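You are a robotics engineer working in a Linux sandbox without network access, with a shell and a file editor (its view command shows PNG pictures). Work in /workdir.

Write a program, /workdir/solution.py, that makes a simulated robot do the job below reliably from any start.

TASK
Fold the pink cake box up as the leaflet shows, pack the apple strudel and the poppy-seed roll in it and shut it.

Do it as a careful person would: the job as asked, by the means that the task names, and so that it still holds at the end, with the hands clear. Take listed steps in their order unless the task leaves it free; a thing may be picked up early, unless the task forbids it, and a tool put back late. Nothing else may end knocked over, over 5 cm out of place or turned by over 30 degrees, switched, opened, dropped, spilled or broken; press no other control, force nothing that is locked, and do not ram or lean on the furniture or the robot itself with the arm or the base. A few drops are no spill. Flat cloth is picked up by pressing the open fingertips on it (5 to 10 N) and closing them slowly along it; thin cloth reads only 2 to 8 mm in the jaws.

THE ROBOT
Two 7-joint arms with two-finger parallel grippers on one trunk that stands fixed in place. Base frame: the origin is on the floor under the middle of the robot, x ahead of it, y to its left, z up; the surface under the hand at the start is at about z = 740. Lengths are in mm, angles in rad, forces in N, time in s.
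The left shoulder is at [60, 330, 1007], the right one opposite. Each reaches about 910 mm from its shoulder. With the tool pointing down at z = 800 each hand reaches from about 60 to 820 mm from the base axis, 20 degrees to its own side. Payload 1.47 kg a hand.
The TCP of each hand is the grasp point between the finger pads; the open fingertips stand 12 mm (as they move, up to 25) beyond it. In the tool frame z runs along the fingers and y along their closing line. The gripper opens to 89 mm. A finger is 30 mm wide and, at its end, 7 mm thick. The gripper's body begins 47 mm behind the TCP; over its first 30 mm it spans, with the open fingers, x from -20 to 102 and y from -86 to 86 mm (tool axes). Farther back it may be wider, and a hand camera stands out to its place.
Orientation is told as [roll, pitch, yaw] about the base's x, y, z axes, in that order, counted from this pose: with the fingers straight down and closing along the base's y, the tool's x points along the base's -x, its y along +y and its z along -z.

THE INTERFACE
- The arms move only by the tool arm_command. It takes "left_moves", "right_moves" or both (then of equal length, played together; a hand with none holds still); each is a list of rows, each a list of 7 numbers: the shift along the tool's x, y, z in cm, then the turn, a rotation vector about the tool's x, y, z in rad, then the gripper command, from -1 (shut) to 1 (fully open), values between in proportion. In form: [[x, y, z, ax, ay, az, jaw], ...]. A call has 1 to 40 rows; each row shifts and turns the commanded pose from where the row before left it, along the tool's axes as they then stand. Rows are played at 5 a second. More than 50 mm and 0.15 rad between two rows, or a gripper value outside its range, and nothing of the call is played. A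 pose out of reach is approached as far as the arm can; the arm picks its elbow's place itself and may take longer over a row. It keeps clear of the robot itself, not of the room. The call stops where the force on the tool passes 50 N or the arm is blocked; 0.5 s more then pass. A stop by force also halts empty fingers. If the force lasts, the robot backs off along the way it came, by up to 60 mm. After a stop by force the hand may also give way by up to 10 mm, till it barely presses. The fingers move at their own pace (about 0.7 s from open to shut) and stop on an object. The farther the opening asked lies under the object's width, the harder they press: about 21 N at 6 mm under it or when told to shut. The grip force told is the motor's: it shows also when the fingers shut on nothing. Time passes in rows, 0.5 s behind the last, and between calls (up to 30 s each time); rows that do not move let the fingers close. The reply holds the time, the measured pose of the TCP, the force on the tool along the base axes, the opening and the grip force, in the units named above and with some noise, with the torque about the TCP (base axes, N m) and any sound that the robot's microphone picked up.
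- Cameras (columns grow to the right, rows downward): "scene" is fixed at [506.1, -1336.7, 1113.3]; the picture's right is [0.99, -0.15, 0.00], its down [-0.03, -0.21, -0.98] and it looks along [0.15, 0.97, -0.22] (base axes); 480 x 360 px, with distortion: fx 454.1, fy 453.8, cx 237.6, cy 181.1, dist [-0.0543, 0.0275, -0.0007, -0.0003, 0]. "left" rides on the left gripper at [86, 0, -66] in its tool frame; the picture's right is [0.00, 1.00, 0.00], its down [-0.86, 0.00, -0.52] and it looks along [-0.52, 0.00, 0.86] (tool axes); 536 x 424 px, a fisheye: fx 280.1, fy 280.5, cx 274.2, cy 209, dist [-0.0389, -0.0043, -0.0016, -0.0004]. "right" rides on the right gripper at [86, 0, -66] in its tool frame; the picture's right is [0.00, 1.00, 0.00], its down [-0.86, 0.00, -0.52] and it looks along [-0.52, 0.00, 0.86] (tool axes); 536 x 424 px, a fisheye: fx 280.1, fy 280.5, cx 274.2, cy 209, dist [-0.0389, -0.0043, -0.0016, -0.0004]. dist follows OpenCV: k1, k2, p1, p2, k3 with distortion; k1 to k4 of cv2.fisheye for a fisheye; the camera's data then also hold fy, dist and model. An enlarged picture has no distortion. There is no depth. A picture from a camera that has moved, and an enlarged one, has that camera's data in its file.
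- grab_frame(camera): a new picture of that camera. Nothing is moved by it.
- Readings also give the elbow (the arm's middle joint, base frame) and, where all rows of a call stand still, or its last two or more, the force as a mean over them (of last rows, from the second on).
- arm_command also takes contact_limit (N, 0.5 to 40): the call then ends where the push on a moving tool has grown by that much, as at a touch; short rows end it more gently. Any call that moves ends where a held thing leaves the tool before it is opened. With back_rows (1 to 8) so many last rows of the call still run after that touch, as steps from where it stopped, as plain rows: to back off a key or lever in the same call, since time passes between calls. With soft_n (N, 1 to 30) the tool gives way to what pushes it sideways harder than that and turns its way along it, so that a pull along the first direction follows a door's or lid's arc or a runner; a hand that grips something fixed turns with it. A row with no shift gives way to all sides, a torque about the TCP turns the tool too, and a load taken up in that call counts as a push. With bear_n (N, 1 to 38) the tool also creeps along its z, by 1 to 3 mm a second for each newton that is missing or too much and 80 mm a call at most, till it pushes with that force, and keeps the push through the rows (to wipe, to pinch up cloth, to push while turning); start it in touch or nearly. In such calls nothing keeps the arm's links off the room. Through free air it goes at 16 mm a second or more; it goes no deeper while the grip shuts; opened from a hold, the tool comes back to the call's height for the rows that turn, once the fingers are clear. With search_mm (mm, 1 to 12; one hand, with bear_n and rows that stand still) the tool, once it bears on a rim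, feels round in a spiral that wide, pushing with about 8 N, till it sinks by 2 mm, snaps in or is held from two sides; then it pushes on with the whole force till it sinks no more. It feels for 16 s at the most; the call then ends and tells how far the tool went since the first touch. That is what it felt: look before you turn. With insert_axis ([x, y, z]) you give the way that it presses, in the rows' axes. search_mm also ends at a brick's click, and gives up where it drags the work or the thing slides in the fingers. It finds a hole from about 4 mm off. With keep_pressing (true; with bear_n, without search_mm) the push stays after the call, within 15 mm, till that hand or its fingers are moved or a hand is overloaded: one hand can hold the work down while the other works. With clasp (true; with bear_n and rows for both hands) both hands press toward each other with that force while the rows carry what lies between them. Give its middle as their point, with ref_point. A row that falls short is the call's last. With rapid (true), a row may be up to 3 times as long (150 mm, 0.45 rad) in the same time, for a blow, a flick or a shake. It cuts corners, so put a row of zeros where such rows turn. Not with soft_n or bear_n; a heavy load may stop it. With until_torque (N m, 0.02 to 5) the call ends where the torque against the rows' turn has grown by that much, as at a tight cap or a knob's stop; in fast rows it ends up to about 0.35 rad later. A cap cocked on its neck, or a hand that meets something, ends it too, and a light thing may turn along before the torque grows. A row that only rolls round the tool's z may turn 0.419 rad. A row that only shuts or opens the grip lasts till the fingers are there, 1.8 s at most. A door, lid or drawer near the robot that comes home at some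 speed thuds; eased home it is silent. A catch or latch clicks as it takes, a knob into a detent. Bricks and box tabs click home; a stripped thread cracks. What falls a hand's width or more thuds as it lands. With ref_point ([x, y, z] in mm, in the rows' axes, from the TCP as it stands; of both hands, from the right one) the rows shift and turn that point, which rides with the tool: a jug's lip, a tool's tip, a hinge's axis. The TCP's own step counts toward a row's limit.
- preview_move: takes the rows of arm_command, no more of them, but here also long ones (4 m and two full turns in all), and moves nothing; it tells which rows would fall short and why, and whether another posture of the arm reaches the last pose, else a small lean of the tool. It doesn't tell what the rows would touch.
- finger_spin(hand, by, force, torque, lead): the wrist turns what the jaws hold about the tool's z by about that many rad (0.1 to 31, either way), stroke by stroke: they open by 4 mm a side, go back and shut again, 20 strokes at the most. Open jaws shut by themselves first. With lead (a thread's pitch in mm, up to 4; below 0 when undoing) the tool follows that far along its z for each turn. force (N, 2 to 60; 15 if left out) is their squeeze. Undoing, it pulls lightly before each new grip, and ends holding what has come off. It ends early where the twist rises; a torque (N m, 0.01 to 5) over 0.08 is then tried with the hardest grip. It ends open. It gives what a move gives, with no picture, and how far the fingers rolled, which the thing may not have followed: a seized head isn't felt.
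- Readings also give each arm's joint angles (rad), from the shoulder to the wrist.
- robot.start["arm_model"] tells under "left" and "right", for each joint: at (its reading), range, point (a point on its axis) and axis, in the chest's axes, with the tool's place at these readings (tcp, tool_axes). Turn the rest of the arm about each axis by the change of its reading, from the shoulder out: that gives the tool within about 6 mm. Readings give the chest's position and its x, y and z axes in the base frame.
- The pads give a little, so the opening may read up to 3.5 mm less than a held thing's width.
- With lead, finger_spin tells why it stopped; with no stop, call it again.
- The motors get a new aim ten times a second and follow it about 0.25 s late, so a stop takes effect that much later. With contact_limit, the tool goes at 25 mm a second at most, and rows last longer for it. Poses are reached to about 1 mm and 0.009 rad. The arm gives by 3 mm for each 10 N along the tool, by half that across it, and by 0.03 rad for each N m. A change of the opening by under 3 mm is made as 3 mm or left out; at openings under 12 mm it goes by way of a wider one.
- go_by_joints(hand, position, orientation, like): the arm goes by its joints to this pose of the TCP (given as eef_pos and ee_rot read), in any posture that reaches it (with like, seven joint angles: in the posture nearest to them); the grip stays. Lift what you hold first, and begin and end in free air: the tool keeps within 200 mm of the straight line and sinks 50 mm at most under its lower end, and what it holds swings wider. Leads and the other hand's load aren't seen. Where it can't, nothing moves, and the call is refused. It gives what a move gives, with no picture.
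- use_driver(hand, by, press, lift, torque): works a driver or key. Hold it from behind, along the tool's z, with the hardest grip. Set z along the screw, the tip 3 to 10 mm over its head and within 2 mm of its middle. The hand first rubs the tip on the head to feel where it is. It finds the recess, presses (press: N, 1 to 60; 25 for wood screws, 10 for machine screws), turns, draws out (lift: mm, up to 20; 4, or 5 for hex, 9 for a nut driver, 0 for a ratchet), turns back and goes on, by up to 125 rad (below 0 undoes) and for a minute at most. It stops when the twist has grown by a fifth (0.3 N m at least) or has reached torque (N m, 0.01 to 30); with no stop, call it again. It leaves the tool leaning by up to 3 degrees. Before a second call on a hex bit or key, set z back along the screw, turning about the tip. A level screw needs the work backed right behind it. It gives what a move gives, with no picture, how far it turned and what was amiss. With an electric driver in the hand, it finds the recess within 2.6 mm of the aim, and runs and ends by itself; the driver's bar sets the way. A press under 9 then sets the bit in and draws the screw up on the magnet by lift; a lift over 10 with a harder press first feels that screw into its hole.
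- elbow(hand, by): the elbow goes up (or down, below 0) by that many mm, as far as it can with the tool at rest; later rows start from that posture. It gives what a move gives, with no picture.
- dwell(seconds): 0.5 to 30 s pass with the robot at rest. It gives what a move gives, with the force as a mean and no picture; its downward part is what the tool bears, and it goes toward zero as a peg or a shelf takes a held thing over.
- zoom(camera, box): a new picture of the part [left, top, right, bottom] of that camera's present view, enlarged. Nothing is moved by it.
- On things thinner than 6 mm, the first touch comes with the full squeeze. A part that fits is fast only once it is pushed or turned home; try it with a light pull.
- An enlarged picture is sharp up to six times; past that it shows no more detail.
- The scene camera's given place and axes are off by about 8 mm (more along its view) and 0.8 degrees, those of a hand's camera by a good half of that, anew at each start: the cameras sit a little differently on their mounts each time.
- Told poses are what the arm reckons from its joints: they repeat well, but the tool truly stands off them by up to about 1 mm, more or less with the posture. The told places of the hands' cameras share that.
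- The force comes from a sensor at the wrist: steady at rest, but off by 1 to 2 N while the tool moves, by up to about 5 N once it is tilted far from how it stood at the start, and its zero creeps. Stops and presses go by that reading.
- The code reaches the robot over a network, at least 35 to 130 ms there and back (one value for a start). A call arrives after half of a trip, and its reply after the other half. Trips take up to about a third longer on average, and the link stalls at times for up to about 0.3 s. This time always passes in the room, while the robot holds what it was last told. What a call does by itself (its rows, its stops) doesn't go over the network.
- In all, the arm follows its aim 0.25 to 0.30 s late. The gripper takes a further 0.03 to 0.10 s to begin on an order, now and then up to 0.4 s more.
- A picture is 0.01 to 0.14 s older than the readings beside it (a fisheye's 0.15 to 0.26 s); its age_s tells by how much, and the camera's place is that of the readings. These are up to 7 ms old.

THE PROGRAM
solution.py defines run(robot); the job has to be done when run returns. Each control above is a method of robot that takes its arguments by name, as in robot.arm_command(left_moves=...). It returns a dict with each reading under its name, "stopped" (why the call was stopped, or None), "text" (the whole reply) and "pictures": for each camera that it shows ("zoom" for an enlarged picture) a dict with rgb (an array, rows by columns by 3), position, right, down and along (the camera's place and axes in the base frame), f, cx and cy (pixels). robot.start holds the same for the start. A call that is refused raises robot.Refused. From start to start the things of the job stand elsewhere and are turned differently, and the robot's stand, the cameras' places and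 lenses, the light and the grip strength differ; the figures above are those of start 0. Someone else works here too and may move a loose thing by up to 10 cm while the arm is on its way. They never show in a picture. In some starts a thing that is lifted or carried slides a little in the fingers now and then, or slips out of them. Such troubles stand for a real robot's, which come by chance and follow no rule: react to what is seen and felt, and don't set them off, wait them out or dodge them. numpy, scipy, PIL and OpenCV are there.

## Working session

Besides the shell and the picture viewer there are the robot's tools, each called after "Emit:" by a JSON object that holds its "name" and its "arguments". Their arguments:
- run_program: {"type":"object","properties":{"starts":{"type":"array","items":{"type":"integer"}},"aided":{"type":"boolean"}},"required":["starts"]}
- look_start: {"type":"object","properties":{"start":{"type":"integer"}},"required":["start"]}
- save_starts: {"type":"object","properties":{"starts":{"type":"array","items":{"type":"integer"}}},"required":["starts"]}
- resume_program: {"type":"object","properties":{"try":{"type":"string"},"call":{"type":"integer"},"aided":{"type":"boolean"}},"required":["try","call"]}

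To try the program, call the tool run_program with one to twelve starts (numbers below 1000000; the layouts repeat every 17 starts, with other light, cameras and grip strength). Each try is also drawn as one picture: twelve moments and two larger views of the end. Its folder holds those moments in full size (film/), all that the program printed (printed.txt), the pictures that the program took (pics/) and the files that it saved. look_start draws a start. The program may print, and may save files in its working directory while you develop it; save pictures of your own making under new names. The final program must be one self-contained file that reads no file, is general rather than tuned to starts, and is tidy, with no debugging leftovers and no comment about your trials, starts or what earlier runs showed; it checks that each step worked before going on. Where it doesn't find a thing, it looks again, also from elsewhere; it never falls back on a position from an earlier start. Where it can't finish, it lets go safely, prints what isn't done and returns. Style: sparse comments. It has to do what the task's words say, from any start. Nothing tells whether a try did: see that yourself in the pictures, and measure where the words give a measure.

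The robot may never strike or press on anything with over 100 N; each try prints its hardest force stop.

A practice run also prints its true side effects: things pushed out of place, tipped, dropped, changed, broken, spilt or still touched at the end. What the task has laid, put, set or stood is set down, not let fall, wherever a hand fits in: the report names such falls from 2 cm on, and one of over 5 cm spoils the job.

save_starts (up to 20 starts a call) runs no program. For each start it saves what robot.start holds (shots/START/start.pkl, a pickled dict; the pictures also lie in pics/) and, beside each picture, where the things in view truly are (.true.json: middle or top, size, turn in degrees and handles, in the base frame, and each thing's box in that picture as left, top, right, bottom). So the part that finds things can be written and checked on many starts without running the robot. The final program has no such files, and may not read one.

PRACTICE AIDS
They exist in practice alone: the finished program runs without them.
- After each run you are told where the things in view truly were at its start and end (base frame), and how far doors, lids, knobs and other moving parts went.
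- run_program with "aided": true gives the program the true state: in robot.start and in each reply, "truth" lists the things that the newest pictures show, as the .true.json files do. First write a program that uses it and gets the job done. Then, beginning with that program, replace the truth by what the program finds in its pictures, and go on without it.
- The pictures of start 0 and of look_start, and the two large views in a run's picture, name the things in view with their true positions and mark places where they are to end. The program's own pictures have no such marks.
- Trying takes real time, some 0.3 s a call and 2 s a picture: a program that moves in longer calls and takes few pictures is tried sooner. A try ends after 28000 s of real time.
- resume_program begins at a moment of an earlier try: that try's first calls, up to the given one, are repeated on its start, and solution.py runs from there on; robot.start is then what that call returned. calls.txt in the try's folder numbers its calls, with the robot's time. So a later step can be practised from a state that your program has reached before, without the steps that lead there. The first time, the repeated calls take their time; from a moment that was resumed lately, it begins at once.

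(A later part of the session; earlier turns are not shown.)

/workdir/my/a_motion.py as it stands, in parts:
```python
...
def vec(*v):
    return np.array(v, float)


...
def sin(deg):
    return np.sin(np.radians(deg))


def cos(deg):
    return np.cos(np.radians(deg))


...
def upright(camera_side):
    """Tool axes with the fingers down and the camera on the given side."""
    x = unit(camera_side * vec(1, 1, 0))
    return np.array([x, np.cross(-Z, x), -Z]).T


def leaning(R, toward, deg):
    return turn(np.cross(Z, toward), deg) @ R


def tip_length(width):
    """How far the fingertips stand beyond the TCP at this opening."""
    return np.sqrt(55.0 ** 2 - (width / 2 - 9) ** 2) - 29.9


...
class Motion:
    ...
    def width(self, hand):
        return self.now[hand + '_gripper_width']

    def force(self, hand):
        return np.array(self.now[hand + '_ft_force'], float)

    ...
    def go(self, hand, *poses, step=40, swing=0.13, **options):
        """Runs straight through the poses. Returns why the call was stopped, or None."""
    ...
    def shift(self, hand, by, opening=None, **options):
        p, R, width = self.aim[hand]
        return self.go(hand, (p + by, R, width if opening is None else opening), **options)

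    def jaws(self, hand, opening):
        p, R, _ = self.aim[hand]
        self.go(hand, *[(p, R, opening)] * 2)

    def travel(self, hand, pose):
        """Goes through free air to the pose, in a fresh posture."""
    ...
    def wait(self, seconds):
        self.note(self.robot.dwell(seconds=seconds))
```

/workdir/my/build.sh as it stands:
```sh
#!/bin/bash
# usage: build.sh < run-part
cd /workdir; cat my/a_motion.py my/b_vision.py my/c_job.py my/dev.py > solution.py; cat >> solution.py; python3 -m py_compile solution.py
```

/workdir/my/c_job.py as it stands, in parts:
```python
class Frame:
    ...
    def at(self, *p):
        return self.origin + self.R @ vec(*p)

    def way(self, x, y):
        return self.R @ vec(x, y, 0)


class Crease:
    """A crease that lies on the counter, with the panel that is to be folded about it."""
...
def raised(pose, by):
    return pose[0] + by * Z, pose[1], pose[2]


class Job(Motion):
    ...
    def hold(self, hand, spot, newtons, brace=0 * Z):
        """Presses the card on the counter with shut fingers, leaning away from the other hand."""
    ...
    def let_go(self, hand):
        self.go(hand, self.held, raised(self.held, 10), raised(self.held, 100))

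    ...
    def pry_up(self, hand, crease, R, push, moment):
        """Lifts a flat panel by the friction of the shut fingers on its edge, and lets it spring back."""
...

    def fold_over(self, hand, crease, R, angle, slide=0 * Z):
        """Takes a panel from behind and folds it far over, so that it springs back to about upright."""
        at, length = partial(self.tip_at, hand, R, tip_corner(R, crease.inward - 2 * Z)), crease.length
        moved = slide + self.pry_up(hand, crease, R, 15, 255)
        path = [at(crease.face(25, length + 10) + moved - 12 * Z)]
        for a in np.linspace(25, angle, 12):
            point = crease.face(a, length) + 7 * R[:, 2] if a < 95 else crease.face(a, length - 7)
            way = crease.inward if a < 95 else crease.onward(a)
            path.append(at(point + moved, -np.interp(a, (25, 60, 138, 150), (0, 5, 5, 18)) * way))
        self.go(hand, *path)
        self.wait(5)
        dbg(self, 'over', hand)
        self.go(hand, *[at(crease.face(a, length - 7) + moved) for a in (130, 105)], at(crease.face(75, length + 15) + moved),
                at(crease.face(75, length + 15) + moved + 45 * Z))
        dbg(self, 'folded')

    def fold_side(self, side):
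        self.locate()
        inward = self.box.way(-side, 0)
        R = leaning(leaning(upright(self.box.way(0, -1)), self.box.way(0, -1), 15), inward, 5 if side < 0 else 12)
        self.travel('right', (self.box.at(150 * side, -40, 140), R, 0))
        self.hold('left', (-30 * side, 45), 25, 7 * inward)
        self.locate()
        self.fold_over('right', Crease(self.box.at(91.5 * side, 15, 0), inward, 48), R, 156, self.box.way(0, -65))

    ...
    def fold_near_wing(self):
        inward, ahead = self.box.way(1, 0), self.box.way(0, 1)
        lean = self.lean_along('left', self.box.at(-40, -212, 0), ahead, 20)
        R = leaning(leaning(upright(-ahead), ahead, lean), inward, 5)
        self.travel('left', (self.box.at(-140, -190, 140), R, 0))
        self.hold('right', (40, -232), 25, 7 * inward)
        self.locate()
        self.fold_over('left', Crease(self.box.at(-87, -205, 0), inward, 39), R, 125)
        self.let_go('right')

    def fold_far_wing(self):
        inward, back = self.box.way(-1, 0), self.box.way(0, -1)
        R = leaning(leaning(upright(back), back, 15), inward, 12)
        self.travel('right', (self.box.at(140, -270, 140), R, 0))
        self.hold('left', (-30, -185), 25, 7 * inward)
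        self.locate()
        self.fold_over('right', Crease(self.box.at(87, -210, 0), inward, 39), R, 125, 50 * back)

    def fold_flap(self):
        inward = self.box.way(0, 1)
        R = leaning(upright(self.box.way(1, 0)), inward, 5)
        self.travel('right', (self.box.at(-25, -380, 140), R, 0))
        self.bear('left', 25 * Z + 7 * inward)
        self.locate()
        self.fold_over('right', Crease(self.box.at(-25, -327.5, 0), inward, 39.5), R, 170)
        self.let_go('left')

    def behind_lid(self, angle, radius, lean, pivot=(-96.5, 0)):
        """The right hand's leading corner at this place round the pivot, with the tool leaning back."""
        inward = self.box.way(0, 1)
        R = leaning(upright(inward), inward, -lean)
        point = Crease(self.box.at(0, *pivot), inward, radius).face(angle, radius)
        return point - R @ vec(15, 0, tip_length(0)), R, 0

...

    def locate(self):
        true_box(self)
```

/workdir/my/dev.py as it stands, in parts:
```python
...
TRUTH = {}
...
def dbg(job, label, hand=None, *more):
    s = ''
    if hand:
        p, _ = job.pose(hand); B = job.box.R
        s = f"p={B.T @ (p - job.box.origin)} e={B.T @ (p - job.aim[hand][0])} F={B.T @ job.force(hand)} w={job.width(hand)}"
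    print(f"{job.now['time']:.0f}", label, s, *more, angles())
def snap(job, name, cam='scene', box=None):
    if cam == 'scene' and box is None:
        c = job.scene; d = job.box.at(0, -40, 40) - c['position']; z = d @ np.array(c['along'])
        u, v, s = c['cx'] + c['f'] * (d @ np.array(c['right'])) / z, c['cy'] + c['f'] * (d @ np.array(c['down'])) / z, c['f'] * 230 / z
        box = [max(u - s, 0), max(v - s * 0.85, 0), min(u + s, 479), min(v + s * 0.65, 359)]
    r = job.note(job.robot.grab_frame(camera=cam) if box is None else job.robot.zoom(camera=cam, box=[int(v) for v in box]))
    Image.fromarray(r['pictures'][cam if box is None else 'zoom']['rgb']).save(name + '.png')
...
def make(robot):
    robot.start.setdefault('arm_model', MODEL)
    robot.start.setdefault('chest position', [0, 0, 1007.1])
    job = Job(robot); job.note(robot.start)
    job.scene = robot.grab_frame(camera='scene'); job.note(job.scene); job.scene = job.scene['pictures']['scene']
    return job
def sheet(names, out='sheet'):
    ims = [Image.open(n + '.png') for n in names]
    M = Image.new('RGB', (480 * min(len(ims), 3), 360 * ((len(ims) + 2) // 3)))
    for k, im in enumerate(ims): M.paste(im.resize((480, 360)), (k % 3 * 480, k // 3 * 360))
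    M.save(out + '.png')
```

View /workdir/my/m.png

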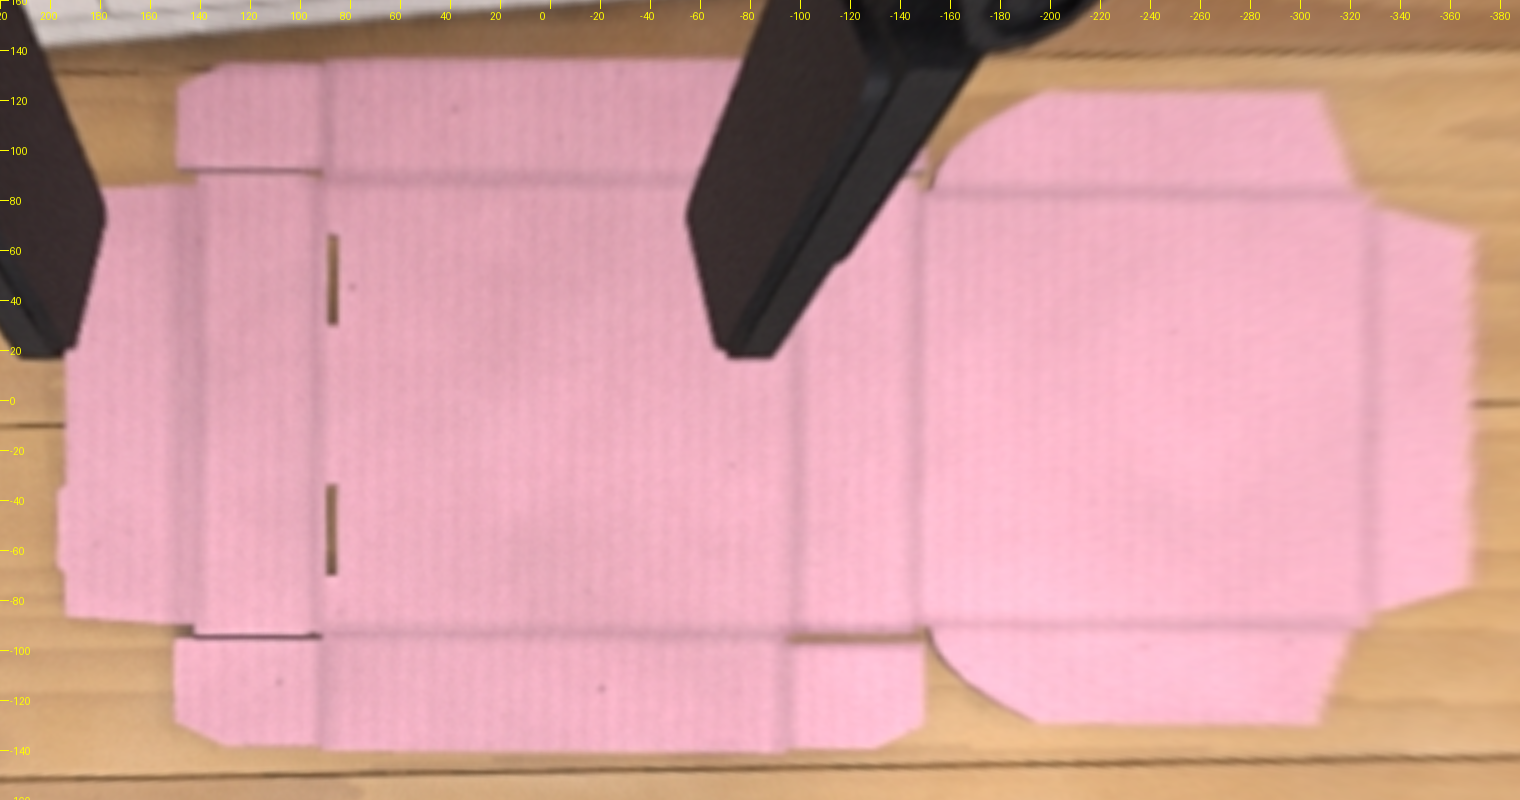

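```bash
cd /workdir; python3 - <<'EOF'
s=open('my/c_job.py').read()
s=s.replace("inward, 39), R, 125","inward, 39), R, 153")
s=s.replace("-np.interp(a, (25, 60, 138, 150), (0, 5, 5, 18)) * way","-np.interp(a, (25, 60, 138, 150), (0, 5, 5, last_push)) * way")
s=s.replace("def fold_over(self, hand, crease, R, angle, slide=0 * Z):","def fold_over(self, hand, crease, R, angle, slide=0 * Z, last_push=5):")
s=s.replace("R, 156, self.box.way(0, -65))","R, 156, self.box.way(0, -65), 18)")
s=s.replace("inward, 39.5), R, 170)","inward, 39.5), R, 170, last_push=12)")
a=s.index("    def behind_lid(self")
b=s.index("    def locate(self):")
s=s[:a]+'''    def behind_lid(self, y, z, lean):
        """The right hand's leading corner at this place behind the lid, with the tool leaning back."""
        back = self.box.way(0, -1)
        R = leaning(upright(back), back, lean)
        return self.box.at(0, y, z) - R @ vec(-15, 0, tip_length(0)), R, 0

    def raise_lid(self):
        inward = self.box.way(0, 1)
        R = leaning(upright(-inward), inward, 3)
        self.travel('right', (self.box.at(0, -355, 140), R, 0))
        self.hold('left', (-20, 40), 22, 4 * inward)
        self.locate()
        self.pry_up('right', Crease(self.box.at(0, -144.5, 0), inward, 184.5), R, 9, 150)
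        dbg(self, 'lid pried')
        for group in (((-345, 50, 35), (-300, 45, 40), (-240, 42, 40)), ((-190, 39, 40), (-160, 38, 40)), ((-155, 48, 40), (-146, 59, 38)),
                      ((-136, 62, 35), (-127, 59, 32)), ((-117, 52, 30), (-108, 45, 28)), ((-101, 42, 28), (-96, 42, 28))):
            self.go('right', *[self.behind_lid(*p) for p in group], step=15)
            dbg(self, 'lid up', 'right')
        snap(self, 'f1')
        self.wait(5)
        self.go('right', self.behind_lid(-125, 38, 30), self.behind_lid(-200, 45, 30), self.behind_lid(-230, 100, 20))
        dbg(self, 'lid free', 'right'); snap(self, 'f2')
        self.let_go('left')
        dbg(self, 'lid done')

'''+s[b:]
open('my/c_job.py','w').write(s)
EOF
my/build.sh <<'EOF'
def run(robot):
    job=make(robot); job.locate()
    job.fold_near_wing()
    job.fold_far_wing()
    job.fold_flap()
    job.raise_lid()
    snap(job,'f3'); sheet(['f1','f2','f3'])
EOF
```

```text
(no output)
```

Emit:
{"name": "resume_program", "arguments": {"try": "039_start8", "call": 86, "aided": true}}

```text
start 8: the program ran to its end; ended at 303 s after 53 calls; force stops 1, the hardest at 50 N; side effects: cake board was pushed out of place; picture: runs/043_start8/film.png
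truly, at the start (base frame, mm): pink cake box middle [637.0, -379.0, 741.0], turned 139.0 degrees; apple strudel middle [598.0, 17.0, 769.0], turned 93.0 degrees; pink cake box inside top [636.0, -380.0, 743.0], turned 139.0 degrees; poppy-seed roll middle [594.0, 101.0, 769.0], turned 93.0 degrees; cooling board middle [596.0, 59.0, 747.0], turned 93.0 degrees; pink cake box right back ear middle [471.0, -394.0, 741.0], turned to 0.0 degrees (shut 90.0, open 0.0); pink cake box right side middle [550.0, -303.0, 741.0], turned to 0.0 degrees (shut 90.0, open 0.0); pink cake box right lid wing middle [401.0, -491.0, 741.0], turned to 0.0 degrees (shut 90.0, open 0.0); pink cake box back wall middle [558.0, -470.0, 741.0], turned to -0.0 degrees (shut 90.0, open 0.0); pink cake box right front ear middle [630.0, -210.0, 741.0], turned to -0.0 degrees (shut 90.0, open 0.0); pink cake box lid middle [483.0, -558.0, 741.0], turned to 0.0 degrees (shut 90.0, open 0.0); pink cake box front wall middle [716.0, -287.0, 741.0], turned to -0.0 degrees (shut 90.0, open 0.0)
truly, at the end (base frame, mm): pink cake box middle [535.0, 11.0, 742.0], turned 178.0 degrees; apple strudel middle [612.0, 139.0, 769.0], turned 88.0 degrees; pink cake box inside top [535.0, 10.0, 743.0], turned 178.0 degrees; poppy-seed roll middle [614.0, 223.0, 769.0], turned 88.0 degrees; pink cake box lid flap middle [525.0, -293.0, 825.0], turned to 101.3 degrees (shut 90.0, open 0.0); pink cake box right back ear middle [465.0, -89.0, 765.0], turned to 68.8 degrees (shut 90.0, open 0.0); pink cake box back wall middle [531.0, -109.0, 742.0], turned to -0.0 degrees (shut 90.0, open 0.0); pink cake box right lid wing middle [440.0, -212.0, 794.0], turned to 87.9 degrees (shut 90.0, open 0.0); pink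 cake box left back ear middle [596.0, -87.0, 765.0], turned to 83.9 degrees (shut 90.0, open 0.0); pink cake box lid middle [527.0, -218.0, 775.0], turned to 21.6 degrees (shut 90.0, open 0.0); pink cake box left lid wing middle [615.0, -217.0, 794.0], turned to 88.0 degrees (shut 90.0, open 0.0); pink cake box right side middle [443.0, 14.0, 766.0], turned to 90.1 degrees (shut 90.0, open 0.0); pink cake box left side middle [626.0, 8.0, 766.0], turned to 90.3 degrees (shut 90.0, open 0.0); pink cake box wall top middle [538.0, 105.0, 789.0], turned to 94.1 degrees (shut 90.0, open 0.0); pink cake box inner wall middle [538.0, 101.0, 765.0], turned to 85.0 degrees (shut 90.0, open 0.0); pink cake box front wall middle [538.0, 108.0, 766.0], turned to 89.4 degrees (shut 90.0, open 0.0)
truly, parts that move: pink cake box right back ear turns from 90 (shut) to 0 (open) degrees: 0 at the start, 0 to 87.1 on the way, 68.8 at the end; pink cake box right side turns from 90 (shut) to 0 (open) degrees: 0 at the start, 0 to 90.2 on the way, 90.1 at the end; pink cake box right lid wing turns from 90 (shut) to 0 (open) degrees: 0 at the start, 0 to 151.3 on the way, 87.9 at the end; pink cake box back wall turns from 90 (shut) to 0 (open) degrees: -0 at the start, -0.2 to -0 on the way, -0 at the end; pink cake box right front ear turns from 90 (shut) to 0 (open) degrees: -0 at the start, -0 to 89.6 on the way, 89.6 at the end; pink cake box lid turns from 90 (shut) to 0 (open) degrees: 0 at the start, 0 to 61.8 on the way, 21.6 at the end; pink cake box front wall turns from 90 (shut) to 0 (open) degrees: -0 at the start, -0 to 89.4 on the way, 89.4 at the end; pink cake box lid flap turns from 90 (shut) to 0 (open) degrees: 0.3 at the start, 0.3 to 172 on the way, 101.3 at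 the end
202 hold p=[  40.  -226.    30.2] e=[11.2 -2.4 17.2] F=[ 5.5  0.3 24.9] w=0.0 True walltop=94 fwall=89 Rfear=90 innerwall=85 Lbear=84 Rbear=87 Rside=90 Lside=90 |523 -157 1
208 pried p=[-110.6 -200.1   60.8] e=[-10.5  -4.2   7.3] F=[-11.9   3.9  10.5] w=0.0 2.1 Rlidwing=61 |525 -157 0
219 over p=[ -61.7 -201.6   46.2] e=[-1.8 -2.1  4.1] F=[-1.9 -2.1  3.1] w=0.0 Rlidwing=151 |525 -157 0
220 folded  Rlidwing=88 |525 -157 0
228 hold p=[ -28.7 -185.4   30.8] e=[ -1.9 -10.   28.5] F=[-7.2  0.9 25.4] w=0.0 True  |525 -157 0
233 pried p=[ 106.5 -201.2   60.5] e=[ 9.5 -1.2 11.2] F=[12.1 -0.9  9.7] w=0.0 2.0 Llidwing=59 |525 -157 0
244 over p=[  59.1 -251.5   45. ] e=[2.4 0.3 3.5] F=[0.3 0.5 4. ] w=0.0 Llidwing=152 |525 -157 0
246 folded  Llidwing=88 |525 -157 0
255 pried p=[ -24.8 -349.9   58.3] e=[ 2.2 -8.6  8.4] F=[ -2.2 -11.8  13.1] w=0.0 2.3 lidflap=61 |525 -157 0
265 over p=[ -26.4 -297.1   31.5] e=[ 1.8 -1.3  6. ] F=[-1.8 -1.9 10.4] w=0.0 lidflap=172 |525 -157 0
267 folded  lidflap=101 |525 -157 0
277 hold p=[-17.   37.1  30.7] e=[ 6.1 -2.3 17.5] F=[ 0.6  3.7 20.8] w=0.0 True  |524 -157 0
283 pried p=[  -1.  -245.6  186.8] e=[ 0.9 -3.3  5.1] F=[-0.4 -5.8  8.5] w=0.0 1.9 lid=62 |524 -157 0
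284 lid pried  lid=21 |524 -157 0
287 lid up p=[   1.1 -283.4   58.4] e=[  1.1 -16.3   7.4] F=[ -1.2 -19.6  11.8] w=0.0 lid=32 |524 -156 0
  STOP stopped in row 3 (left hand): the force on the tool passed its limit at 50 N (the readings are from after the stop); the commanded pose is now the measured one
288 lid up p=[   2.8 -275.    58.3] e=[0. 0. 0.] F=[0.3 0.1 0.6] w=0.0 lid=29 |525 -137 0
291 lid up p=[  -0.3 -176.5   69. ] e=[-0.3 -3.7  0. ] F=[-1.  -3.2  1.8] w=0.0 lid=36 |529 -54 -1
292 lid up p=[   0.8 -156.5   73.1] e=[ 0.8 -3.9  1.4] F=[-0.8 -3.8  2.4] w=0.0 lid=38 |531 -34 -1
293 lid up p=[  -0.1 -135.7   59.3] e=[-0.1 -3.  -0.2] F=[-0.8 -3.   1.5] w=0.0 lid=33 Rbear=68 |533 -1 -2
294 lid up p=[   0.5 -125.7   56.3] e=[ 0.5 -5.  -0.2] F=[-1.2 -3.9  2.2] w=0.0  |535 11 -2
301 lid free p=[  -0.5 -255.5  118.1] e=[-0.5 -3.1  0.3] F=[-0.7 -0.3  0.2] w=0.0 lid=22 |535 11 -2
303 lid done   |535 11 -2
```

```bash
cd /workdir; grep -n "go_by_joints" runs/043_start8/calls.txt | tail -3; python3 - <<'EOF'
s=open('my/c_job.py').read()
a=s.index("        for group in (((-345, 50, 35)")
b=s.index("        snap(self, 'f1')")
s=s[:a]+'''        def on_lid(angle, radius, lean):
            return -146 - radius * cos(angle), 1.5 + radius * sin(angle), lean

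        for group in ([on_lid(14, 205, 35), on_lid(16, 160, 40)] + [on_lid(a, 160, 45) for a in range(26, 80, 10)],
                      [on_lid(77, 100, 45)], [on_lid(77, 42, 42)], ((-151, 53, 40), (-143, 62, 38)),
                      ((-134, 64, 35), (-125, 60, 32)), ((-116, 52, 30), (-108, 45, 28)), ((-101, 42, 28), (-96, 42, 28))):
            if self.go('right', *[self.behind_lid(*p) for p in group], step=15, contact_limit=14):
                snap(self, 'f1'); snap(self, 'f2'); return
            dbg(self, 'lid up', 'right')
'''+s[b:]
open('my/c_job.py','w').write(s)
EOF
my/build.sh <<'EOF'
def run(robot):
    job=make(robot); job.locate()
    job.raise_lid()
    snap(job,'f3'); sheet(['f1','f2','f3'])
EOF
```

```text
110:110 248.2 s go_by_joints
120:120 271.6 s go_by_joints
121:121 273.4 s go_by_joints
```

Emit:
{"name": "resume_program", "arguments": {"try": "043_start8", "call": 119, "aided": true}}

```text
start 8: the program ran to its end; ended at 306 s after 18 calls; force stops 0; side effects: cake box is still touched; cake box lid is still touched; picture: runs/044_start8/film.png
truly, at the start (base frame, mm): pink cake box middle [637.0, -379.0, 741.0], turned 139.0 degrees; apple strudel middle [598.0, 17.0, 769.0], turned 93.0 degrees; pink cake box inside top [636.0, -380.0, 743.0], turned 139.0 degrees; poppy-seed roll middle [594.0, 101.0, 769.0], turned 93.0 degrees; cooling board middle [596.0, 59.0, 747.0], turned 93.0 degrees; pink cake box right back ear middle [471.0, -394.0, 741.0], turned to 0.0 degrees (shut 90.0, open 0.0); pink cake box right side middle [550.0, -303.0, 741.0], turned to 0.0 degrees (shut 90.0, open 0.0); pink cake box right lid wing middle [401.0, -491.0, 741.0], turned to 0.0 degrees (shut 90.0, open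 0.0); pink cake box back wall middle [558.0, -470.0, 741.0], turned to -0.0 degrees (shut 90.0, open 0.0); pink cake box right front ear middle [630.0, -210.0, 741.0], turned to -0.0 degrees (shut 90.0, open 0.0); pink cake box lid middle [483.0, -558.0, 741.0], turned to 0.0 degrees (shut 90.0, open 0.0); pink cake box front wall middle [716.0, -287.0, 741.0], turned to -0.0 degrees (shut 90.0, open 0.0)
truly, at the end (base frame, mm): pink cake box middle [524.0, -144.0, 741.0], turned 180.0 degrees; apple strudel middle [598.0, 17.0, 769.0], turned 93.0 degrees; pink cake box inside top [524.0, -146.0, 743.0], turned 180.0 degrees; poppy-seed roll middle [594.0, 101.0, 769.0], turned 93.0 degrees; pink cake box lid middle [524.0, -281.0, 850.0], turned to 71.7 degrees (shut 90.0, open 0.0); pink cake box inner wall middle [525.0, -54.0, 765.0], turned to 85.0 degrees (shut 90.0, open 0.0); pink cake box wall top middle [525.0, -51.0, 789.0], turned to 94.1 degrees (shut 90.0, open 0.0); pink cake box front wall middle [525.0, -47.0, 766.0], turned to 89.4 degrees (shut 90.0, open 0.0); pink cake box right side middle [433.0, -144.0, 766.0], turned to 90.1 degrees (shut 90.0, open 0.0); pink cake box back wall middle [524.0, -263.0, 750.0], turned to 21.2 degrees (shut 90.0, open 0.0); pink cake box left back ear middle [589.0, -240.0, 765.0], turned to 84.8 degrees (shut 90.0, open 0.0); pink cake box left lid wing middle [612.0, -262.0, 853.0], turned to 87.9 degrees (shut 90.0, open 0.0); pink cake box right back ear middle [460.0, -239.0, 765.0], turned to 87.2 degrees (shut 90.0, open 0.0); pink cake box right lid wing middle [437.0, -262.0, 853.0], turned to 87.8 degrees (shut 90.0, open 0.0); pink cake box left side middle [616.0, -144.0, 766.0], turned to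 90.0 degrees (shut 90.0, open 0.0); pink cake box lid flap middle [524.0, -257.0, 937.0], turned to 101.4 degrees (shut 90.0, open 0.0)
truly, parts that move: pink cake box right back ear turns from 90 (shut) to 0 (open) degrees: 0 at the start, 0 to 87.2 on the way, 87.2 at the end; pink cake box right side turns from 90 (shut) to 0 (open) degrees: 0 at the start, 0 to 90.2 on the way, 90.1 at the end; pink cake box right lid wing turns from 90 (shut) to 0 (open) degrees: 0 at the start, 0 to 151.3 on the way, 87.8 at the end; pink cake box back wall turns from 90 (shut) to 0 (open) degrees: -0 at the start, -0.2 to 27.1 on the way, 21.2 at the end; pink cake box right front ear turns from 90 (shut) to 0 (open) degrees: -0 at the start, -0 to 89.6 on the way, 89.6 at the end; pink cake box lid turns from 90 (shut) to 0 (open) degrees: 0 at the start, -0.2 to 83.5 on the way, 71.7 at the end; pink cake box front wall turns from 90 (shut) to 0 (open) degrees: -0 at the start, -0 to 89.4 on the way, 89.4 at the end; pink cake box lid flap turns from 90 (shut) to 0 (open) degrees: 0.3 at the start, 0.3 to 172 on the way, 101.4 at the end
276 hold p=[-17.1  36.7  30.8] e=[ 6.6 -2.3 17.9] F=[-0.5  4.7 22.4] w=0.0 True lidflap=101 Rlidwing=88 Rbear=87 Lbear=84 Llidwing=88 Rside=90 Lside=90 walltop=94 innerwall=85 Rfear=90 fwall=89 |525 -157 0
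282 pried p=[  -0.6 -246.4  186.6] e=[ 1.3 -3.1  4.9] F=[ 1.4 -5.2  7. ] w=0.0 1.4 lid=62 |524 -157 0
284 lid pried  lid=21 |524 -157 0
295 lid up p=[  -0.2 -212.5  163.3] e=[-0.2  0.  -0.1] F=[-0.4 -1.5  0.1] w=0.0 lid=64 |525 -157 0
298 lid up p=[  -0.4 -196.5  105.5] e=[-0.4 -0.2 -0.1] F=[-0.3 -2.   0.4] w=0.0 bwall=10 |525 -157 0
301 lid up p=[  -0.4 -184.7   50. ] e=[-0.4 -1.8 -0.5] F=[-0.6 -5.1  0.3] w=0.0 bwall=8 |525 -157 0
303 lid up p=[  -0.6 -170.2   72.2] e=[-0.6 -0.4  0.2] F=[-0.9 -3.  -0.9] w=0.0 lid=61 bwall=26 |525 -157 0
304 lid up p=[   0.2 -152.6   74. ] e=[ 0.2 -2.   1.3] F=[-1.6 -4.   1.2] w=0.0 lid=84 |525 -157 0
  STOP stopped in row 2 (right hand): the force on the tool changed by as much as was asked; the commanded pose now lies on the row's line, as far along as the tool got
```

```bash
cd /workdir; python3 - <<'EOF'
s=open('my/c_job.py').read()
a=s.index("        def on_lid(angle")
b=s.index("    def locate(self):")
s=s[:a]+'''        def round_(hinge, angle, radius, lean):
            return self.behind_lid(hinge - radius * cos(angle), 1.5 + radius * sin(angle), lean)

        lid, wall = partial(round_, -146), partial(round_, -96.5)
        self.go('right', lid(14, 205, 35), lid(16, 160, 40), *[lid(a, 160, 45) for a in range(26, 80, 10)], lid(76, 42, 42), step=15)
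        dbg(self, 'lid up', 'right')
        for group in ((44, 52), (60, 68), (76, 84), (90, 96)):
            self.go('right', *[wall(a, np.interp(a, (40, 60), (74, 79)), np.interp(a, (40, 96), (42, 25))) for a in group], step=8)
            dbg(self, 'wall up', 'right')
        snap(self, 'f1')
        self.wait(5)
        self.go('right', *[wall(a, 81, 35) for a in (80, 65, 50)], self.behind_lid(-240, 70, 40), self.behind_lid(-290, 130, 30))
        dbg(self, 'lid free', 'right'); snap(self, 'f2')
        self.let_go('left')
        dbg(self, 'lid done')

'''+s[b:]
open('my/c_job.py','w').write(s)
EOF
my/build.sh <<'EOF'
def run(robot):
    job=make(robot); job.locate()
    job.raise_lid()
    snap(job,'f3'); sheet(['f1','f2','f3'])
EOF
```

```text
(no output)
```

Emit:
{"name": "resume_program", "arguments": {"try": "043_start8", "call": 119, "aided": true}}

```text
start 8: the program ran to its end; ended at 306 s after 20 calls; force stops 0; side effects: none; picture: runs/045_start8/film.png
truly, at the start (base frame, mm): pink cake box middle [637.0, -379.0, 741.0], turned 139.0 degrees; apple strudel middle [598.0, 17.0, 769.0], turned 93.0 degrees; pink cake box inside top [636.0, -380.0, 743.0], turned 139.0 degrees; poppy-seed roll middle [594.0, 101.0, 769.0], turned 93.0 degrees; cooling board middle [596.0, 59.0, 747.0], turned 93.0 degrees; pink cake box right back ear middle [471.0, -394.0, 741.0], turned to 0.0 degrees (shut 90.0, open 0.0); pink cake box right side middle [550.0, -303.0, 741.0], turned to 0.0 degrees (shut 90.0, open 0.0); pink cake box right lid wing middle [401.0, -491.0, 741.0], turned to 0.0 degrees (shut 90.0, open 0.0); pink cake box back wall middle [558.0, -470.0, 741.0], turned to -0.0 degrees (shut 90.0, open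 0.0); pink cake box right front ear middle [630.0, -210.0, 741.0], turned to -0.0 degrees (shut 90.0, open 0.0); pink cake box lid middle [483.0, -558.0, 741.0], turned to 0.0 degrees (shut 90.0, open 0.0); pink cake box front wall middle [716.0, -287.0, 741.0], turned to -0.0 degrees (shut 90.0, open 0.0)
truly, at the end (base frame, mm): pink cake box middle [524.0, -157.0, 741.0], turned -180.0 degrees; apple strudel middle [598.0, 17.0, 769.0], turned 93.0 degrees; poppy-seed roll middle [594.0, 101.0, 769.0], turned 93.0 degrees; pink cake box wall top middle [524.0, -64.0, 789.0], turned to 94.1 degrees (shut 90.0, open 0.0); pink cake box lid flap middle [524.0, -373.0, 928.0], turned to 101.4 degrees (shut 90.0, open 0.0); pink cake box inner wall middle [524.0, -67.0, 765.0], turned to 85.0 degrees (shut 90.0, open 0.0); pink cake box front wall middle [524.0, -60.0, 766.0], turned to 89.4 degrees (shut 90.0, open 0.0); pink cake box right side middle [433.0, -157.0, 766.0], turned to 90.1 degrees (shut 90.0, open 0.0); pink cake box lid middle [524.0, -344.0, 844.0], turned to 27.8 degrees (shut 90.0, open 0.0); pink cake box left front ear middle [586.0, -64.0, 766.0], turned to 89.6 degrees (shut 90.0, open 0.0); pink cake box left side middle [616.0, -157.0, 766.0], turned to 89.9 degrees (shut 90.0, open 0.0); pink cake box right lid wing middle [437.0, -329.0, 856.0], turned to 87.9 degrees (shut 90.0, open 0.0); pink cake box left lid wing middle [612.0, -329.0, 856.0], turned to 88.0 degrees (shut 90.0, open 0.0); pink cake box right back ear middle [460.0, -252.0, 765.0], turned to 87.6 degrees (shut 90.0, open 0.0); pink cake box left back ear middle [589.0, -253.0, 765.0], turned to 84.8 degrees (shut 90.0, open 0.0); pink cake box back wall middle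 [524.0, -275.0, 754.0], turned to 30.3 degrees (shut 90.0, open 0.0)
truly, parts that move: pink cake box right back ear turns from 90 (shut) to 0 (open) degrees: 0 at the start, 0 to 92.1 on the way, 87.6 at the end; pink cake box right side turns from 90 (shut) to 0 (open) degrees: 0 at the start, 0 to 90.1 on the way, 90.1 at the end; pink cake box right lid wing turns from 90 (shut) to 0 (open) degrees: 0 at the start, 0 to 87.9 on the way, 87.9 at the end; pink cake box back wall turns from 90 (shut) to 0 (open) degrees: -0 at the start, -0 to 69 on the way, 30.3 at the end; pink cake box right front ear turns from 90 (shut) to 0 (open) degrees: -0 at the start, -0 to -0 on the way, -0 at the end; pink cake box lid turns from 90 (shut) to 0 (open) degrees: 0 at the start, 0 to 61.7 on the way, 27.8 at the end; pink cake box front wall turns from 90 (shut) to 0 (open) degrees: -0 at the start, -0 to 89.4 on the way, 89.4 at the end; pink cake box lid flap turns from 90 (shut) to 0 (open) degrees: 101.2 at the start, 101.2 to 106.3 on the way, 101.4 at the end
277 hold p=[-16.9  37.4  30.8] e=[ 6.4 -1.8 17.7] F=[ 0.8  3.5 20.6] w=0.0 True lidflap=101 Rlidwing=88 Rbear=87 Lbear=84 Llidwing=88 Rside=90 Lside=90 walltop=94 innerwall=85 Lfear=90 |524 -157 0
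283 pried p=[  -0.9 -245.7  186.9] e=[ 1.  -2.5  5.2] F=[ 0.2 -5.3  7.4] w=0.0 1.6 lid=62 |524 -157 0
284 lid pried  lid=21 |524 -157 0
290 lid up p=[  -0.4 -186.1   50.8] e=[-0.4 -2.5  0.5] F=[-0.6 -4.   0.7] w=0.0 lid=60 bwall=9 |524 -157 0
292 wall up p=[  -0.4 -171.4   71.3] e=[-0.4 -0.6 -0.7] F=[-0.8 -2.9 -1. ] w=0.0 lid=58 bwall=27 |524 -157 0
293 wall up p=[  -0.1 -152.7   87.7] e=[-0.1 -0.7  0.9] F=[ 0.1 -2.8  0.7] w=0.0 bwall=42 Lbear=86 |524 -157 0
294 wall up p=[  -0.4 -130.8   95.1] e=[-0.4 -1.2  0.8] F=[-0.9 -2.5  0.5] w=0.0 bwall=56 |524 -157 0
296 wall up p=[  -0.2 -112.9   96.8] e=[-0.2 -0.8  1. ] F=[-0.3 -2.7  3. ] w=0.0 Rbear=92 bwall=69 Lbear=93 |524 -157 0
304 lid free p=[  -0.3 -315.5  143.7] e=[-0.3 -0.3  0.1] F=[-0.4 -0.6  0.3] w=0.0 lid=28 Rbear=88 bwall=30 Lbear=85 fwall=89 |524 -157 0
306 lid done   |524 -157 0
```

```bash
cd /workdir; tail -3 runs/045_start8/calls.txt; my/build.sh <<'EOF'
def run(robot):
    job=make(robot); job.locate()
    for name,asks,place in (('apple strudel',(54,51),-42),('poppy-seed roll',(53,50),32)):
        t=TRUTH[name]; print(t)
        c=vec(*t['centre']); across=vec(cos(t['yaw']),sin(t['yaw']),0)
        side=np.cross(across,Z); side*=np.sign(side[0])
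        R=upright(side)
        grip=vec(c[0],c[1],757+tip_length(50))
        job.travel('left',(grip+100*Z,R,66))
        job.go('left',(grip,R,66))
        for w in asks:
            job.jaws('left',w); print(w,job.width('left'),job.now['left_finger_force'],job.force('left'))
        job.shift('left',90*Z,step=20); job.wait(1)
        print('lifted',job.width('left'),job.now['left_finger_force'],job.force('left'),job.now['left_wrist_torque'])
        snap(job,name[0],'left'); print(TRUTH[name])
        R=upright(job.box.way(1,0)); p=job.box.at(0,place,6+tip_length(50))
        job.go('left',(p+100*Z,R,w),step=30)
        job.go('left',(p+8*Z,R,w),(p,R,w),step=20); print('down',job.width('left'),job.now['left_finger_force'],job.force('left'))
        job.jaws('left',59); job.shift('left',100*Z); snap(job,name[0]+'2','left')
        dbg(job,'placed'); print(TRUTH[name])
    sheet(['a','p','p2'])
EOF
```

```text
137 304.2 s zoom
138 306.1 s arm_command
139 306.1 s zoom
```

Emit:
{"name": "resume_program", "arguments": {"try": "045_start8", "call": 139, "aided": true}}

```text
start 8: the program ran to its end; ended at 345 s after 27 calls; force stops 0; side effects: none; picture: runs/046_start8/film.png
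truly, at the start (base frame, mm): pink cake box middle [637.0, -379.0, 741.0], turned 139.0 degrees; apple strudel middle [598.0, 17.0, 769.0], turned 93.0 degrees; pink cake box inside top [636.0, -380.0, 743.0], turned 139.0 degrees; poppy-seed roll middle [594.0, 101.0, 769.0], turned 93.0 degrees; cooling board middle [596.0, 59.0, 747.0], turned 93.0 degrees; pink cake box right back ear middle [471.0, -394.0, 741.0], turned to 0.0 degrees (shut 90.0, open 0.0); pink cake box right side middle [550.0, -303.0, 741.0], turned to 0.0 degrees (shut 90.0, open 0.0); pink cake box right lid wing middle [401.0, -491.0, 741.0], turned to 0.0 degrees (shut 90.0, open 0.0); pink cake box back wall middle [558.0, -470.0, 741.0], turned to -0.0 degrees (shut 90.0, open 0.0); pink cake box right front ear middle [630.0, -210.0, 741.0], turned to -0.0 degrees (shut 90.0, open 0.0); pink cake box lid middle [483.0, -558.0, 741.0], turned to 0.0 degrees (shut 90.0, open 0.0); pink cake box front wall middle [716.0, -287.0, 741.0], turned to -0.0 degrees (shut 90.0, open 0.0)
truly, at the end (base frame, mm): pink cake box middle [524.0, -157.0, 741.0], turned -180.0 degrees; apple strudel middle [597.0, 17.0, 769.0], turned 93.0 degrees; pink cake box inside top [524.0, -159.0, 743.0], turned -180.0 degrees; poppy-seed roll middle [601.0, 102.0, 769.0], turned 96.0 degrees; pink cake box wall top middle [524.0, -64.0, 789.0], turned to 94.1 degrees (shut 90.0, open 0.0); pink cake box lid flap middle [524.0, -373.0, 928.0], turned to 101.4 degrees (shut 90.0, open 0.0); pink cake box inner wall middle [524.0, -67.0, 765.0], turned to 85.0 degrees (shut 90.0, open 0.0); pink cake box front wall middle [524.0, -60.0, 766.0], turned to 89.4 degrees (shut 90.0, open 0.0); pink cake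 box left front ear middle [586.0, -64.0, 766.0], turned to 89.6 degrees (shut 90.0, open 0.0); pink cake box lid middle [524.0, -344.0, 844.0], turned to 27.8 degrees (shut 90.0, open 0.0); pink cake box left side middle [616.0, -157.0, 766.0], turned to 89.9 degrees (shut 90.0, open 0.0); pink cake box right side middle [433.0, -157.0, 766.0], turned to 90.1 degrees (shut 90.0, open 0.0); pink cake box right lid wing middle [437.0, -329.0, 856.0], turned to 87.9 degrees (shut 90.0, open 0.0); pink cake box left lid wing middle [612.0, -329.0, 856.0], turned to 88.0 degrees (shut 90.0, open 0.0); pink cake box right back ear middle [460.0, -252.0, 765.0], turned to 87.6 degrees (shut 90.0, open 0.0); pink cake box left back ear middle [589.0, -253.0, 765.0], turned to 84.8 degrees (shut 90.0, open 0.0)
truly, parts that move: pink cake box right back ear turns from 90 (shut) to 0 (open) degrees: 0 at the start, 0 to 92.1 on the way, 87.6 at the end; pink cake box right side turns from 90 (shut) to 0 (open) degrees: 0 at the start, 0 to 90.1 on the way, 90.1 at the end; pink cake box right lid wing turns from 90 (shut) to 0 (open) degrees: 0 at the start, 0 to 87.9 on the way, 87.9 at the end; pink cake box back wall turns from 90 (shut) to 0 (open) degrees: -0 at the start, -0 to 69 on the way, 30.3 at the end; pink cake box right front ear turns from 90 (shut) to 0 (open) degrees: -0 at the start, -0 to -0 on the way, -0 at the end; pink cake box lid turns from 90 (shut) to 0 (open) degrees: 0 at the start, 0 to 61.7 on the way, 27.8 at the end; pink cake box front wall turns from 90 (shut) to 0 (open) degrees: -0 at the start, -0 to 89.4 on the way, 89.4 at the end; pink cake box lid flap turns from 90 (shut) to 0 (open) degrees: 101.2 at the start, 101.2 to 106.3 on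 the way, 101.4 at the end
{'name': 'apple strudel', 'centre': [598.0, 17.0, 769.0], 'size': [52.0, 150.0, 30.0], 'yaw': 93.0, 'tilt': 0, 'foot_top_z': [754.0, 784.0]}
54 54.0 0.0 [-0.1  0.4 -0.2]
51 51.6 0.5 [-0.2  0.2 -0.2]
lifted 51.3 0.0 [ 0.1  0.2 -0.1] [-0.03, 0.01, -0.01]
{'name': 'apple strudel', 'centre': [597.0, 17.0, 769.0], 'size': [52.0, 150.0, 30.0], 'yaw': 93.0, 'tilt': 0, 'foot_top_z': [754.0, 784.0]}
down 51.3 0.0 [-0.1  0.5  0.2]
323 placed  walltop=94 lidflap=101 innerwall=85 fwall=89 Rside=90 lid=28 Lfear=90 Lside=90 Rlidwing=88 Llidwing=88 Rbear=88 Lbear=85 bwall=30 |524 -157 0
{'name': 'apple strudel', 'centre': [597.0, 17.0, 769.0], 'size': [52.0, 150.0, 30.0], 'yaw': 93.0, 'tilt': 0, 'foot_top_z': [754.0, 784.0]}
{'name': 'poppy-seed roll', 'centre': [594.0, 101.0, 769.0], 'size': [52.0, 150.0, 30.0], 'yaw': 93.0, 'tilt': 0, 'foot_top_z': [754.0, 784.0]}
53 53.2 0.1 [ 0.   0.3 -0.3]
  STOP stopped in row 2 (left hand): the held thing left the tool; the commanded pose is now the measured one
50 50.0 1.4 [-0.4  0.3 -0.1]
lifted 49.7 0.0 [-0.1  0.4 -0.2] [-0.05, -0.01, -0.01]
{'name': 'poppy-seed roll', 'centre': [601.0, 102.0, 769.0], 'size': [52.0, 150.0, 30.0], 'yaw': 96.0, 'tilt': 0, 'foot_top_z': [754.0, 784.0]}
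down 49.7 0.0 [-0.1  0.3  0. ]
345 placed   |524 -157 0
{'name': 'poppy-seed roll', 'centre': [601.0, 102.0, 769.0], 'size': [52.0, 150.0, 30.0], 'yaw': 96.0, 'tilt': 0, 'foot_top_z': [754.0, 784.0]}
```

```bash
cd /workdir; my/build.sh <<'EOF'
def run(robot):
    job=make(robot); job.locate()
    for name,asks,place in (('apple strudel',(54,51,48,45),-42),('poppy-seed roll',(53,47),32)):
        t=TRUTH[name]
        c=vec(*t['centre']); across=vec(cos(t['yaw']),sin(t['yaw']),0)
        side=np.cross(across,Z); side*=np.sign(side[0])
        R=upright(side)
        grip=vec(c[0],c[1],757+tip_length(50))
        job.travel('left',(grip+100*Z,R,66))
        job.go('left',(grip,R,66))
        for w in asks:
            job.jaws('left',w); print(w,job.width('left'),job.now['left_finger_force'],job.force('left'))
        job.shift('left',90*Z,step=20); job.wait(1)
        print('lifted',job.width('left'),job.now['left_finger_force'],job.force('left'),job.now['left_wrist_torque'])
        snap(job,name[0],'left'); print(TRUTH[name])
        R=upright(job.box.way(1,0)); p=job.box.at(0,place,6+tip_length(50))
        job.go('left',(p+100*Z,R,w),step=30)
        job.go('left',(p+8*Z,R,w),(p,R,w),step=20); print('down',job.width('left'),job.now['left_finger_force'],job.force('left'))
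        job.jaws('left',59); job.shift('left',100*Z); snap(job,name[0]+'2','left')
        dbg(job,'placed'); print(TRUTH[name])
    sheet(['a','p','p2'])
EOF
```

```text
(no output)
```

Emit:
{"name": "resume_program", "arguments": {"try": "045_start8", "call": 139, "aided": true}}

```text
start 8: the program ran to its end; ended at 344 s after 29 calls; force stops 0; side effects: none; picture: runs/047_start8/film.png
truly, at the start (base frame, mm): pink cake box middle [637.0, -379.0, 741.0], turned 139.0 degrees; apple strudel middle [598.0, 17.0, 769.0], turned 93.0 degrees; pink cake box inside top [636.0, -380.0, 743.0], turned 139.0 degrees; poppy-seed roll middle [594.0, 101.0, 769.0], turned 93.0 degrees; cooling board middle [596.0, 59.0, 747.0], turned 93.0 degrees; pink cake box right back ear middle [471.0, -394.0, 741.0], turned to 0.0 degrees (shut 90.0, open 0.0); pink cake box right side middle [550.0, -303.0, 741.0], turned to 0.0 degrees (shut 90.0, open 0.0); pink cake box right lid wing middle [401.0, -491.0, 741.0], turned to 0.0 degrees (shut 90.0, open 0.0); pink cake box back wall middle [558.0, -470.0, 741.0], turned to -0.0 degrees (shut 90.0, open 0.0); pink cake box right front ear middle [630.0, -210.0, 741.0], turned to -0.0 degrees (shut 90.0, open 0.0); pink cake box lid middle [483.0, -558.0, 741.0], turned to 0.0 degrees (shut 90.0, open 0.0); pink cake box front wall middle [716.0, -287.0, 741.0], turned to -0.0 degrees (shut 90.0, open 0.0)
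truly, at the end (base frame, mm): pink cake box middle [524.0, -157.0, 741.0], turned -180.0 degrees; apple strudel middle [525.0, -199.0, 758.0], turned 90.0 degrees; pink cake box inside top [524.0, -159.0, 743.0], turned -180.0 degrees; poppy-seed roll middle [524.0, -125.0, 758.0], turned 90.0 degrees; pink cake box wall top middle [524.0, -64.0, 789.0], turned to 94.1 degrees (shut 90.0, open 0.0); pink cake box lid flap middle [524.0, -373.0, 928.0], turned to 101.4 degrees (shut 90.0, open 0.0); pink cake box inner wall middle [524.0, -67.0, 765.0], turned to 85.0 degrees (shut 90.0, open 0.0); pink cake box front wall middle [524.0, -60.0, 766.0], turned to 89.4 degrees (shut 90.0, open 0.0); pink cake box lid middle [524.0, -344.0, 844.0], turned to 27.8 degrees (shut 90.0, open 0.0); pink cake box left front ear middle [586.0, -64.0, 766.0], turned to 89.6 degrees (shut 90.0, open 0.0); pink cake box right side middle [433.0, -157.0, 766.0], turned to 90.1 degrees (shut 90.0, open 0.0); pink cake box left side middle [616.0, -157.0, 766.0], turned to 89.9 degrees (shut 90.0, open 0.0); pink cake box right lid wing middle [437.0, -329.0, 856.0], turned to 87.9 degrees (shut 90.0, open 0.0); pink cake box left lid wing middle [612.0, -329.0, 856.0], turned to 88.0 degrees (shut 90.0, open 0.0); pink cake box right back ear middle [460.0, -252.0, 765.0], turned to 87.6 degrees (shut 90.0, open 0.0); pink cake box left back ear middle [589.0, -253.0, 765.0], turned to 84.8 degrees (shut 90.0, open 0.0)
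truly, parts that move: pink cake box right back ear turns from 90 (shut) to 0 (open) degrees: 0 at the start, 0 to 87.6 on the way, 87.6 at the end; pink cake box right side turns from 90 (shut) to 0 (open) degrees: 0 at the start, 0 to 90.1 on the way, 90.1 at the end; pink cake box right lid wing turns from 90 (shut) to 0 (open) degrees: 0 at the start, 0 to 87.9 on the way, 87.9 at the end; pink cake box back wall turns from 90 (shut) to 0 (open) degrees: -0 at the start, -0 to 30.3 on the way, 30.3 at the end; pink cake box right front ear turns from 90 (shut) to 0 (open) degrees: -0 at the start, -0 to -0 on the way, -0 at the end; pink cake box lid turns from 90 (shut) to 0 (open) degrees: 0 at the start, 0 to 27.8 on the way, 27.8 at the end; pink cake box front wall turns from 90 (shut) to 0 (open) degrees: -0 at the start, -0 to 89.4 on the way, 89.4 at the end; pink cake box wall top turns from 90 (shut) to 0 (open) degrees: 94.1 at the start, 94.1 to 94.1 on the way, 94.1 at the end
54 54.0 0.0 [-0.2  0.5  0. ]
51 51.6 0.6 [-0.1  0.2  0. ]
  STOP stopped in row 2 (left hand): the held thing left the tool; the commanded pose is now the measured one
48 48.3 0.6 [ 0.   0.  -0.9]
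45 46.4 2.3 [0.1 0.2 0.4]
  STOP stopped in row 5 (left hand): the held thing left the tool; the commanded pose is now the measured one
lifted 45.9 2.2 [-0.3  0.3 -0.3] [-0.04, -0.04, -0.01]
{'name': 'apple strudel', 'centre': [597.0, 18.0, 854.0], 'size': [52.0, 150.0, 30.0], 'yaw': 93.0, 'tilt': 0, 'foot_top_z': [839.0, 869.0]}
down 45.9 2.4 [0.3 0.4 2.3]
327 placed  walltop=94 lidflap=101 innerwall=85 fwall=89 Rside=90 lid=28 Lside=90 Rlidwing=88 Llidwing=88 Rbear=88 Lbear=85 bwall=30 |524 -157 0
{'name': 'apple strudel', 'centre': [525.0, -199.0, 758.0], 'size': [52.0, 150.0, 30.0], 'yaw': 90.0, 'tilt': 0, 'foot_top_z': [743.0, 773.0]}
53 53.2 0.0 [-0.1  0.2  0.3]
47 48.1 2.0 [-0.7  0.7  2.5]
lifted 47.5 1.7 [ 0.1  0.3 -2. ] [-0.03, 0.03, 0.0]
{'name': 'poppy-seed roll', 'centre': [594.0, 101.0, 857.0], 'size': [52.0, 150.0, 30.0], 'yaw': 93.0, 'tilt': 0, 'foot_top_z': [842.0, 872.0]}
down 48.1 1.4 [-0.7  0.3  0. ]
344 placed  Lfear=90 |524 -157 0
{'name': 'poppy-seed roll', 'centre': [524.0, -125.0, 758.0], 'size': [52.0, 150.0, 30.0], 'yaw': 90.0, 'tilt': 0, 'foot_top_z': [743.0, 773.0]}
```

```bash
cd /workdir; tail -1 runs/047_start8/calls.txt; python3 - <<'EOF'
s=open('my/c_job.py').read()
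b=s.index("    def locate(self):")
s=s[:b]+'''    def shut_lid(self):
        ahead = self.box.way(0, 1)
        R = leaning(upright(ahead), ahead, 30)
        stop = self.box.at(0, 100, 38) - R @ vec(-15, 0, tip_length(0)), R, 0
        self.travel('left', raised(stop, 100))
        self.go('left', stop)

        def round_(hinge, angle, radius, lean):
            return self.behind_lid(hinge[0] - radius * cos(angle), hinge[1] + radius * sin(angle), lean)

        lid, wall, top = partial(round_, (-138, 27)), partial(round_, (-96.5, 1.5)), partial(round_, (-96.5, 51))
        self.travel('right', lid(35, 230, 35))
        self.go('right', lid(40, 150, 45), *[lid(a, 150, 45) for a in range(50, 91, 10)], lid(88, 42, 35), step=15)
        dbg(self, 'lid up', 'right')
        for group in ((66, 74, 82), (90, 96), (102, 108), (112, 116)):
            self.go('right', *[wall(a, 80, np.interp(a, (60, 116), (35, 10))) for a in group], step=8)
            dbg(self, 'wall up', 'right')
        snap(self, 'f1')
        for group in ((155, 162), (168, 173), (177, 181)):
            self.go('right', *[top(a, 42 + (a - 150) / 2, np.interp(a, (150, 175), (10, 0))) for a in group], step=4)
            dbg(self, 'lid down', 'right')
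        snap(self, 'f2')
        self.go('right', top(160, 60, 0), top(130, 120, 0))
        dbg(self, 'free', 'right')

'''+s[b:]
open('my/c_job.py','w').write(s)
EOF
my/build.sh <<'EOF'
def run(robot):
    job=make(robot); job.locate()
    job.shut_lid()
    job.shift('left',vec(0,30,100)); job.wait(5); dbg(job,'end')
    snap(job,'f3'); sheet(['f1','f2','f3'])
EOF
```

```text
168 343.8 s grab_frame
```

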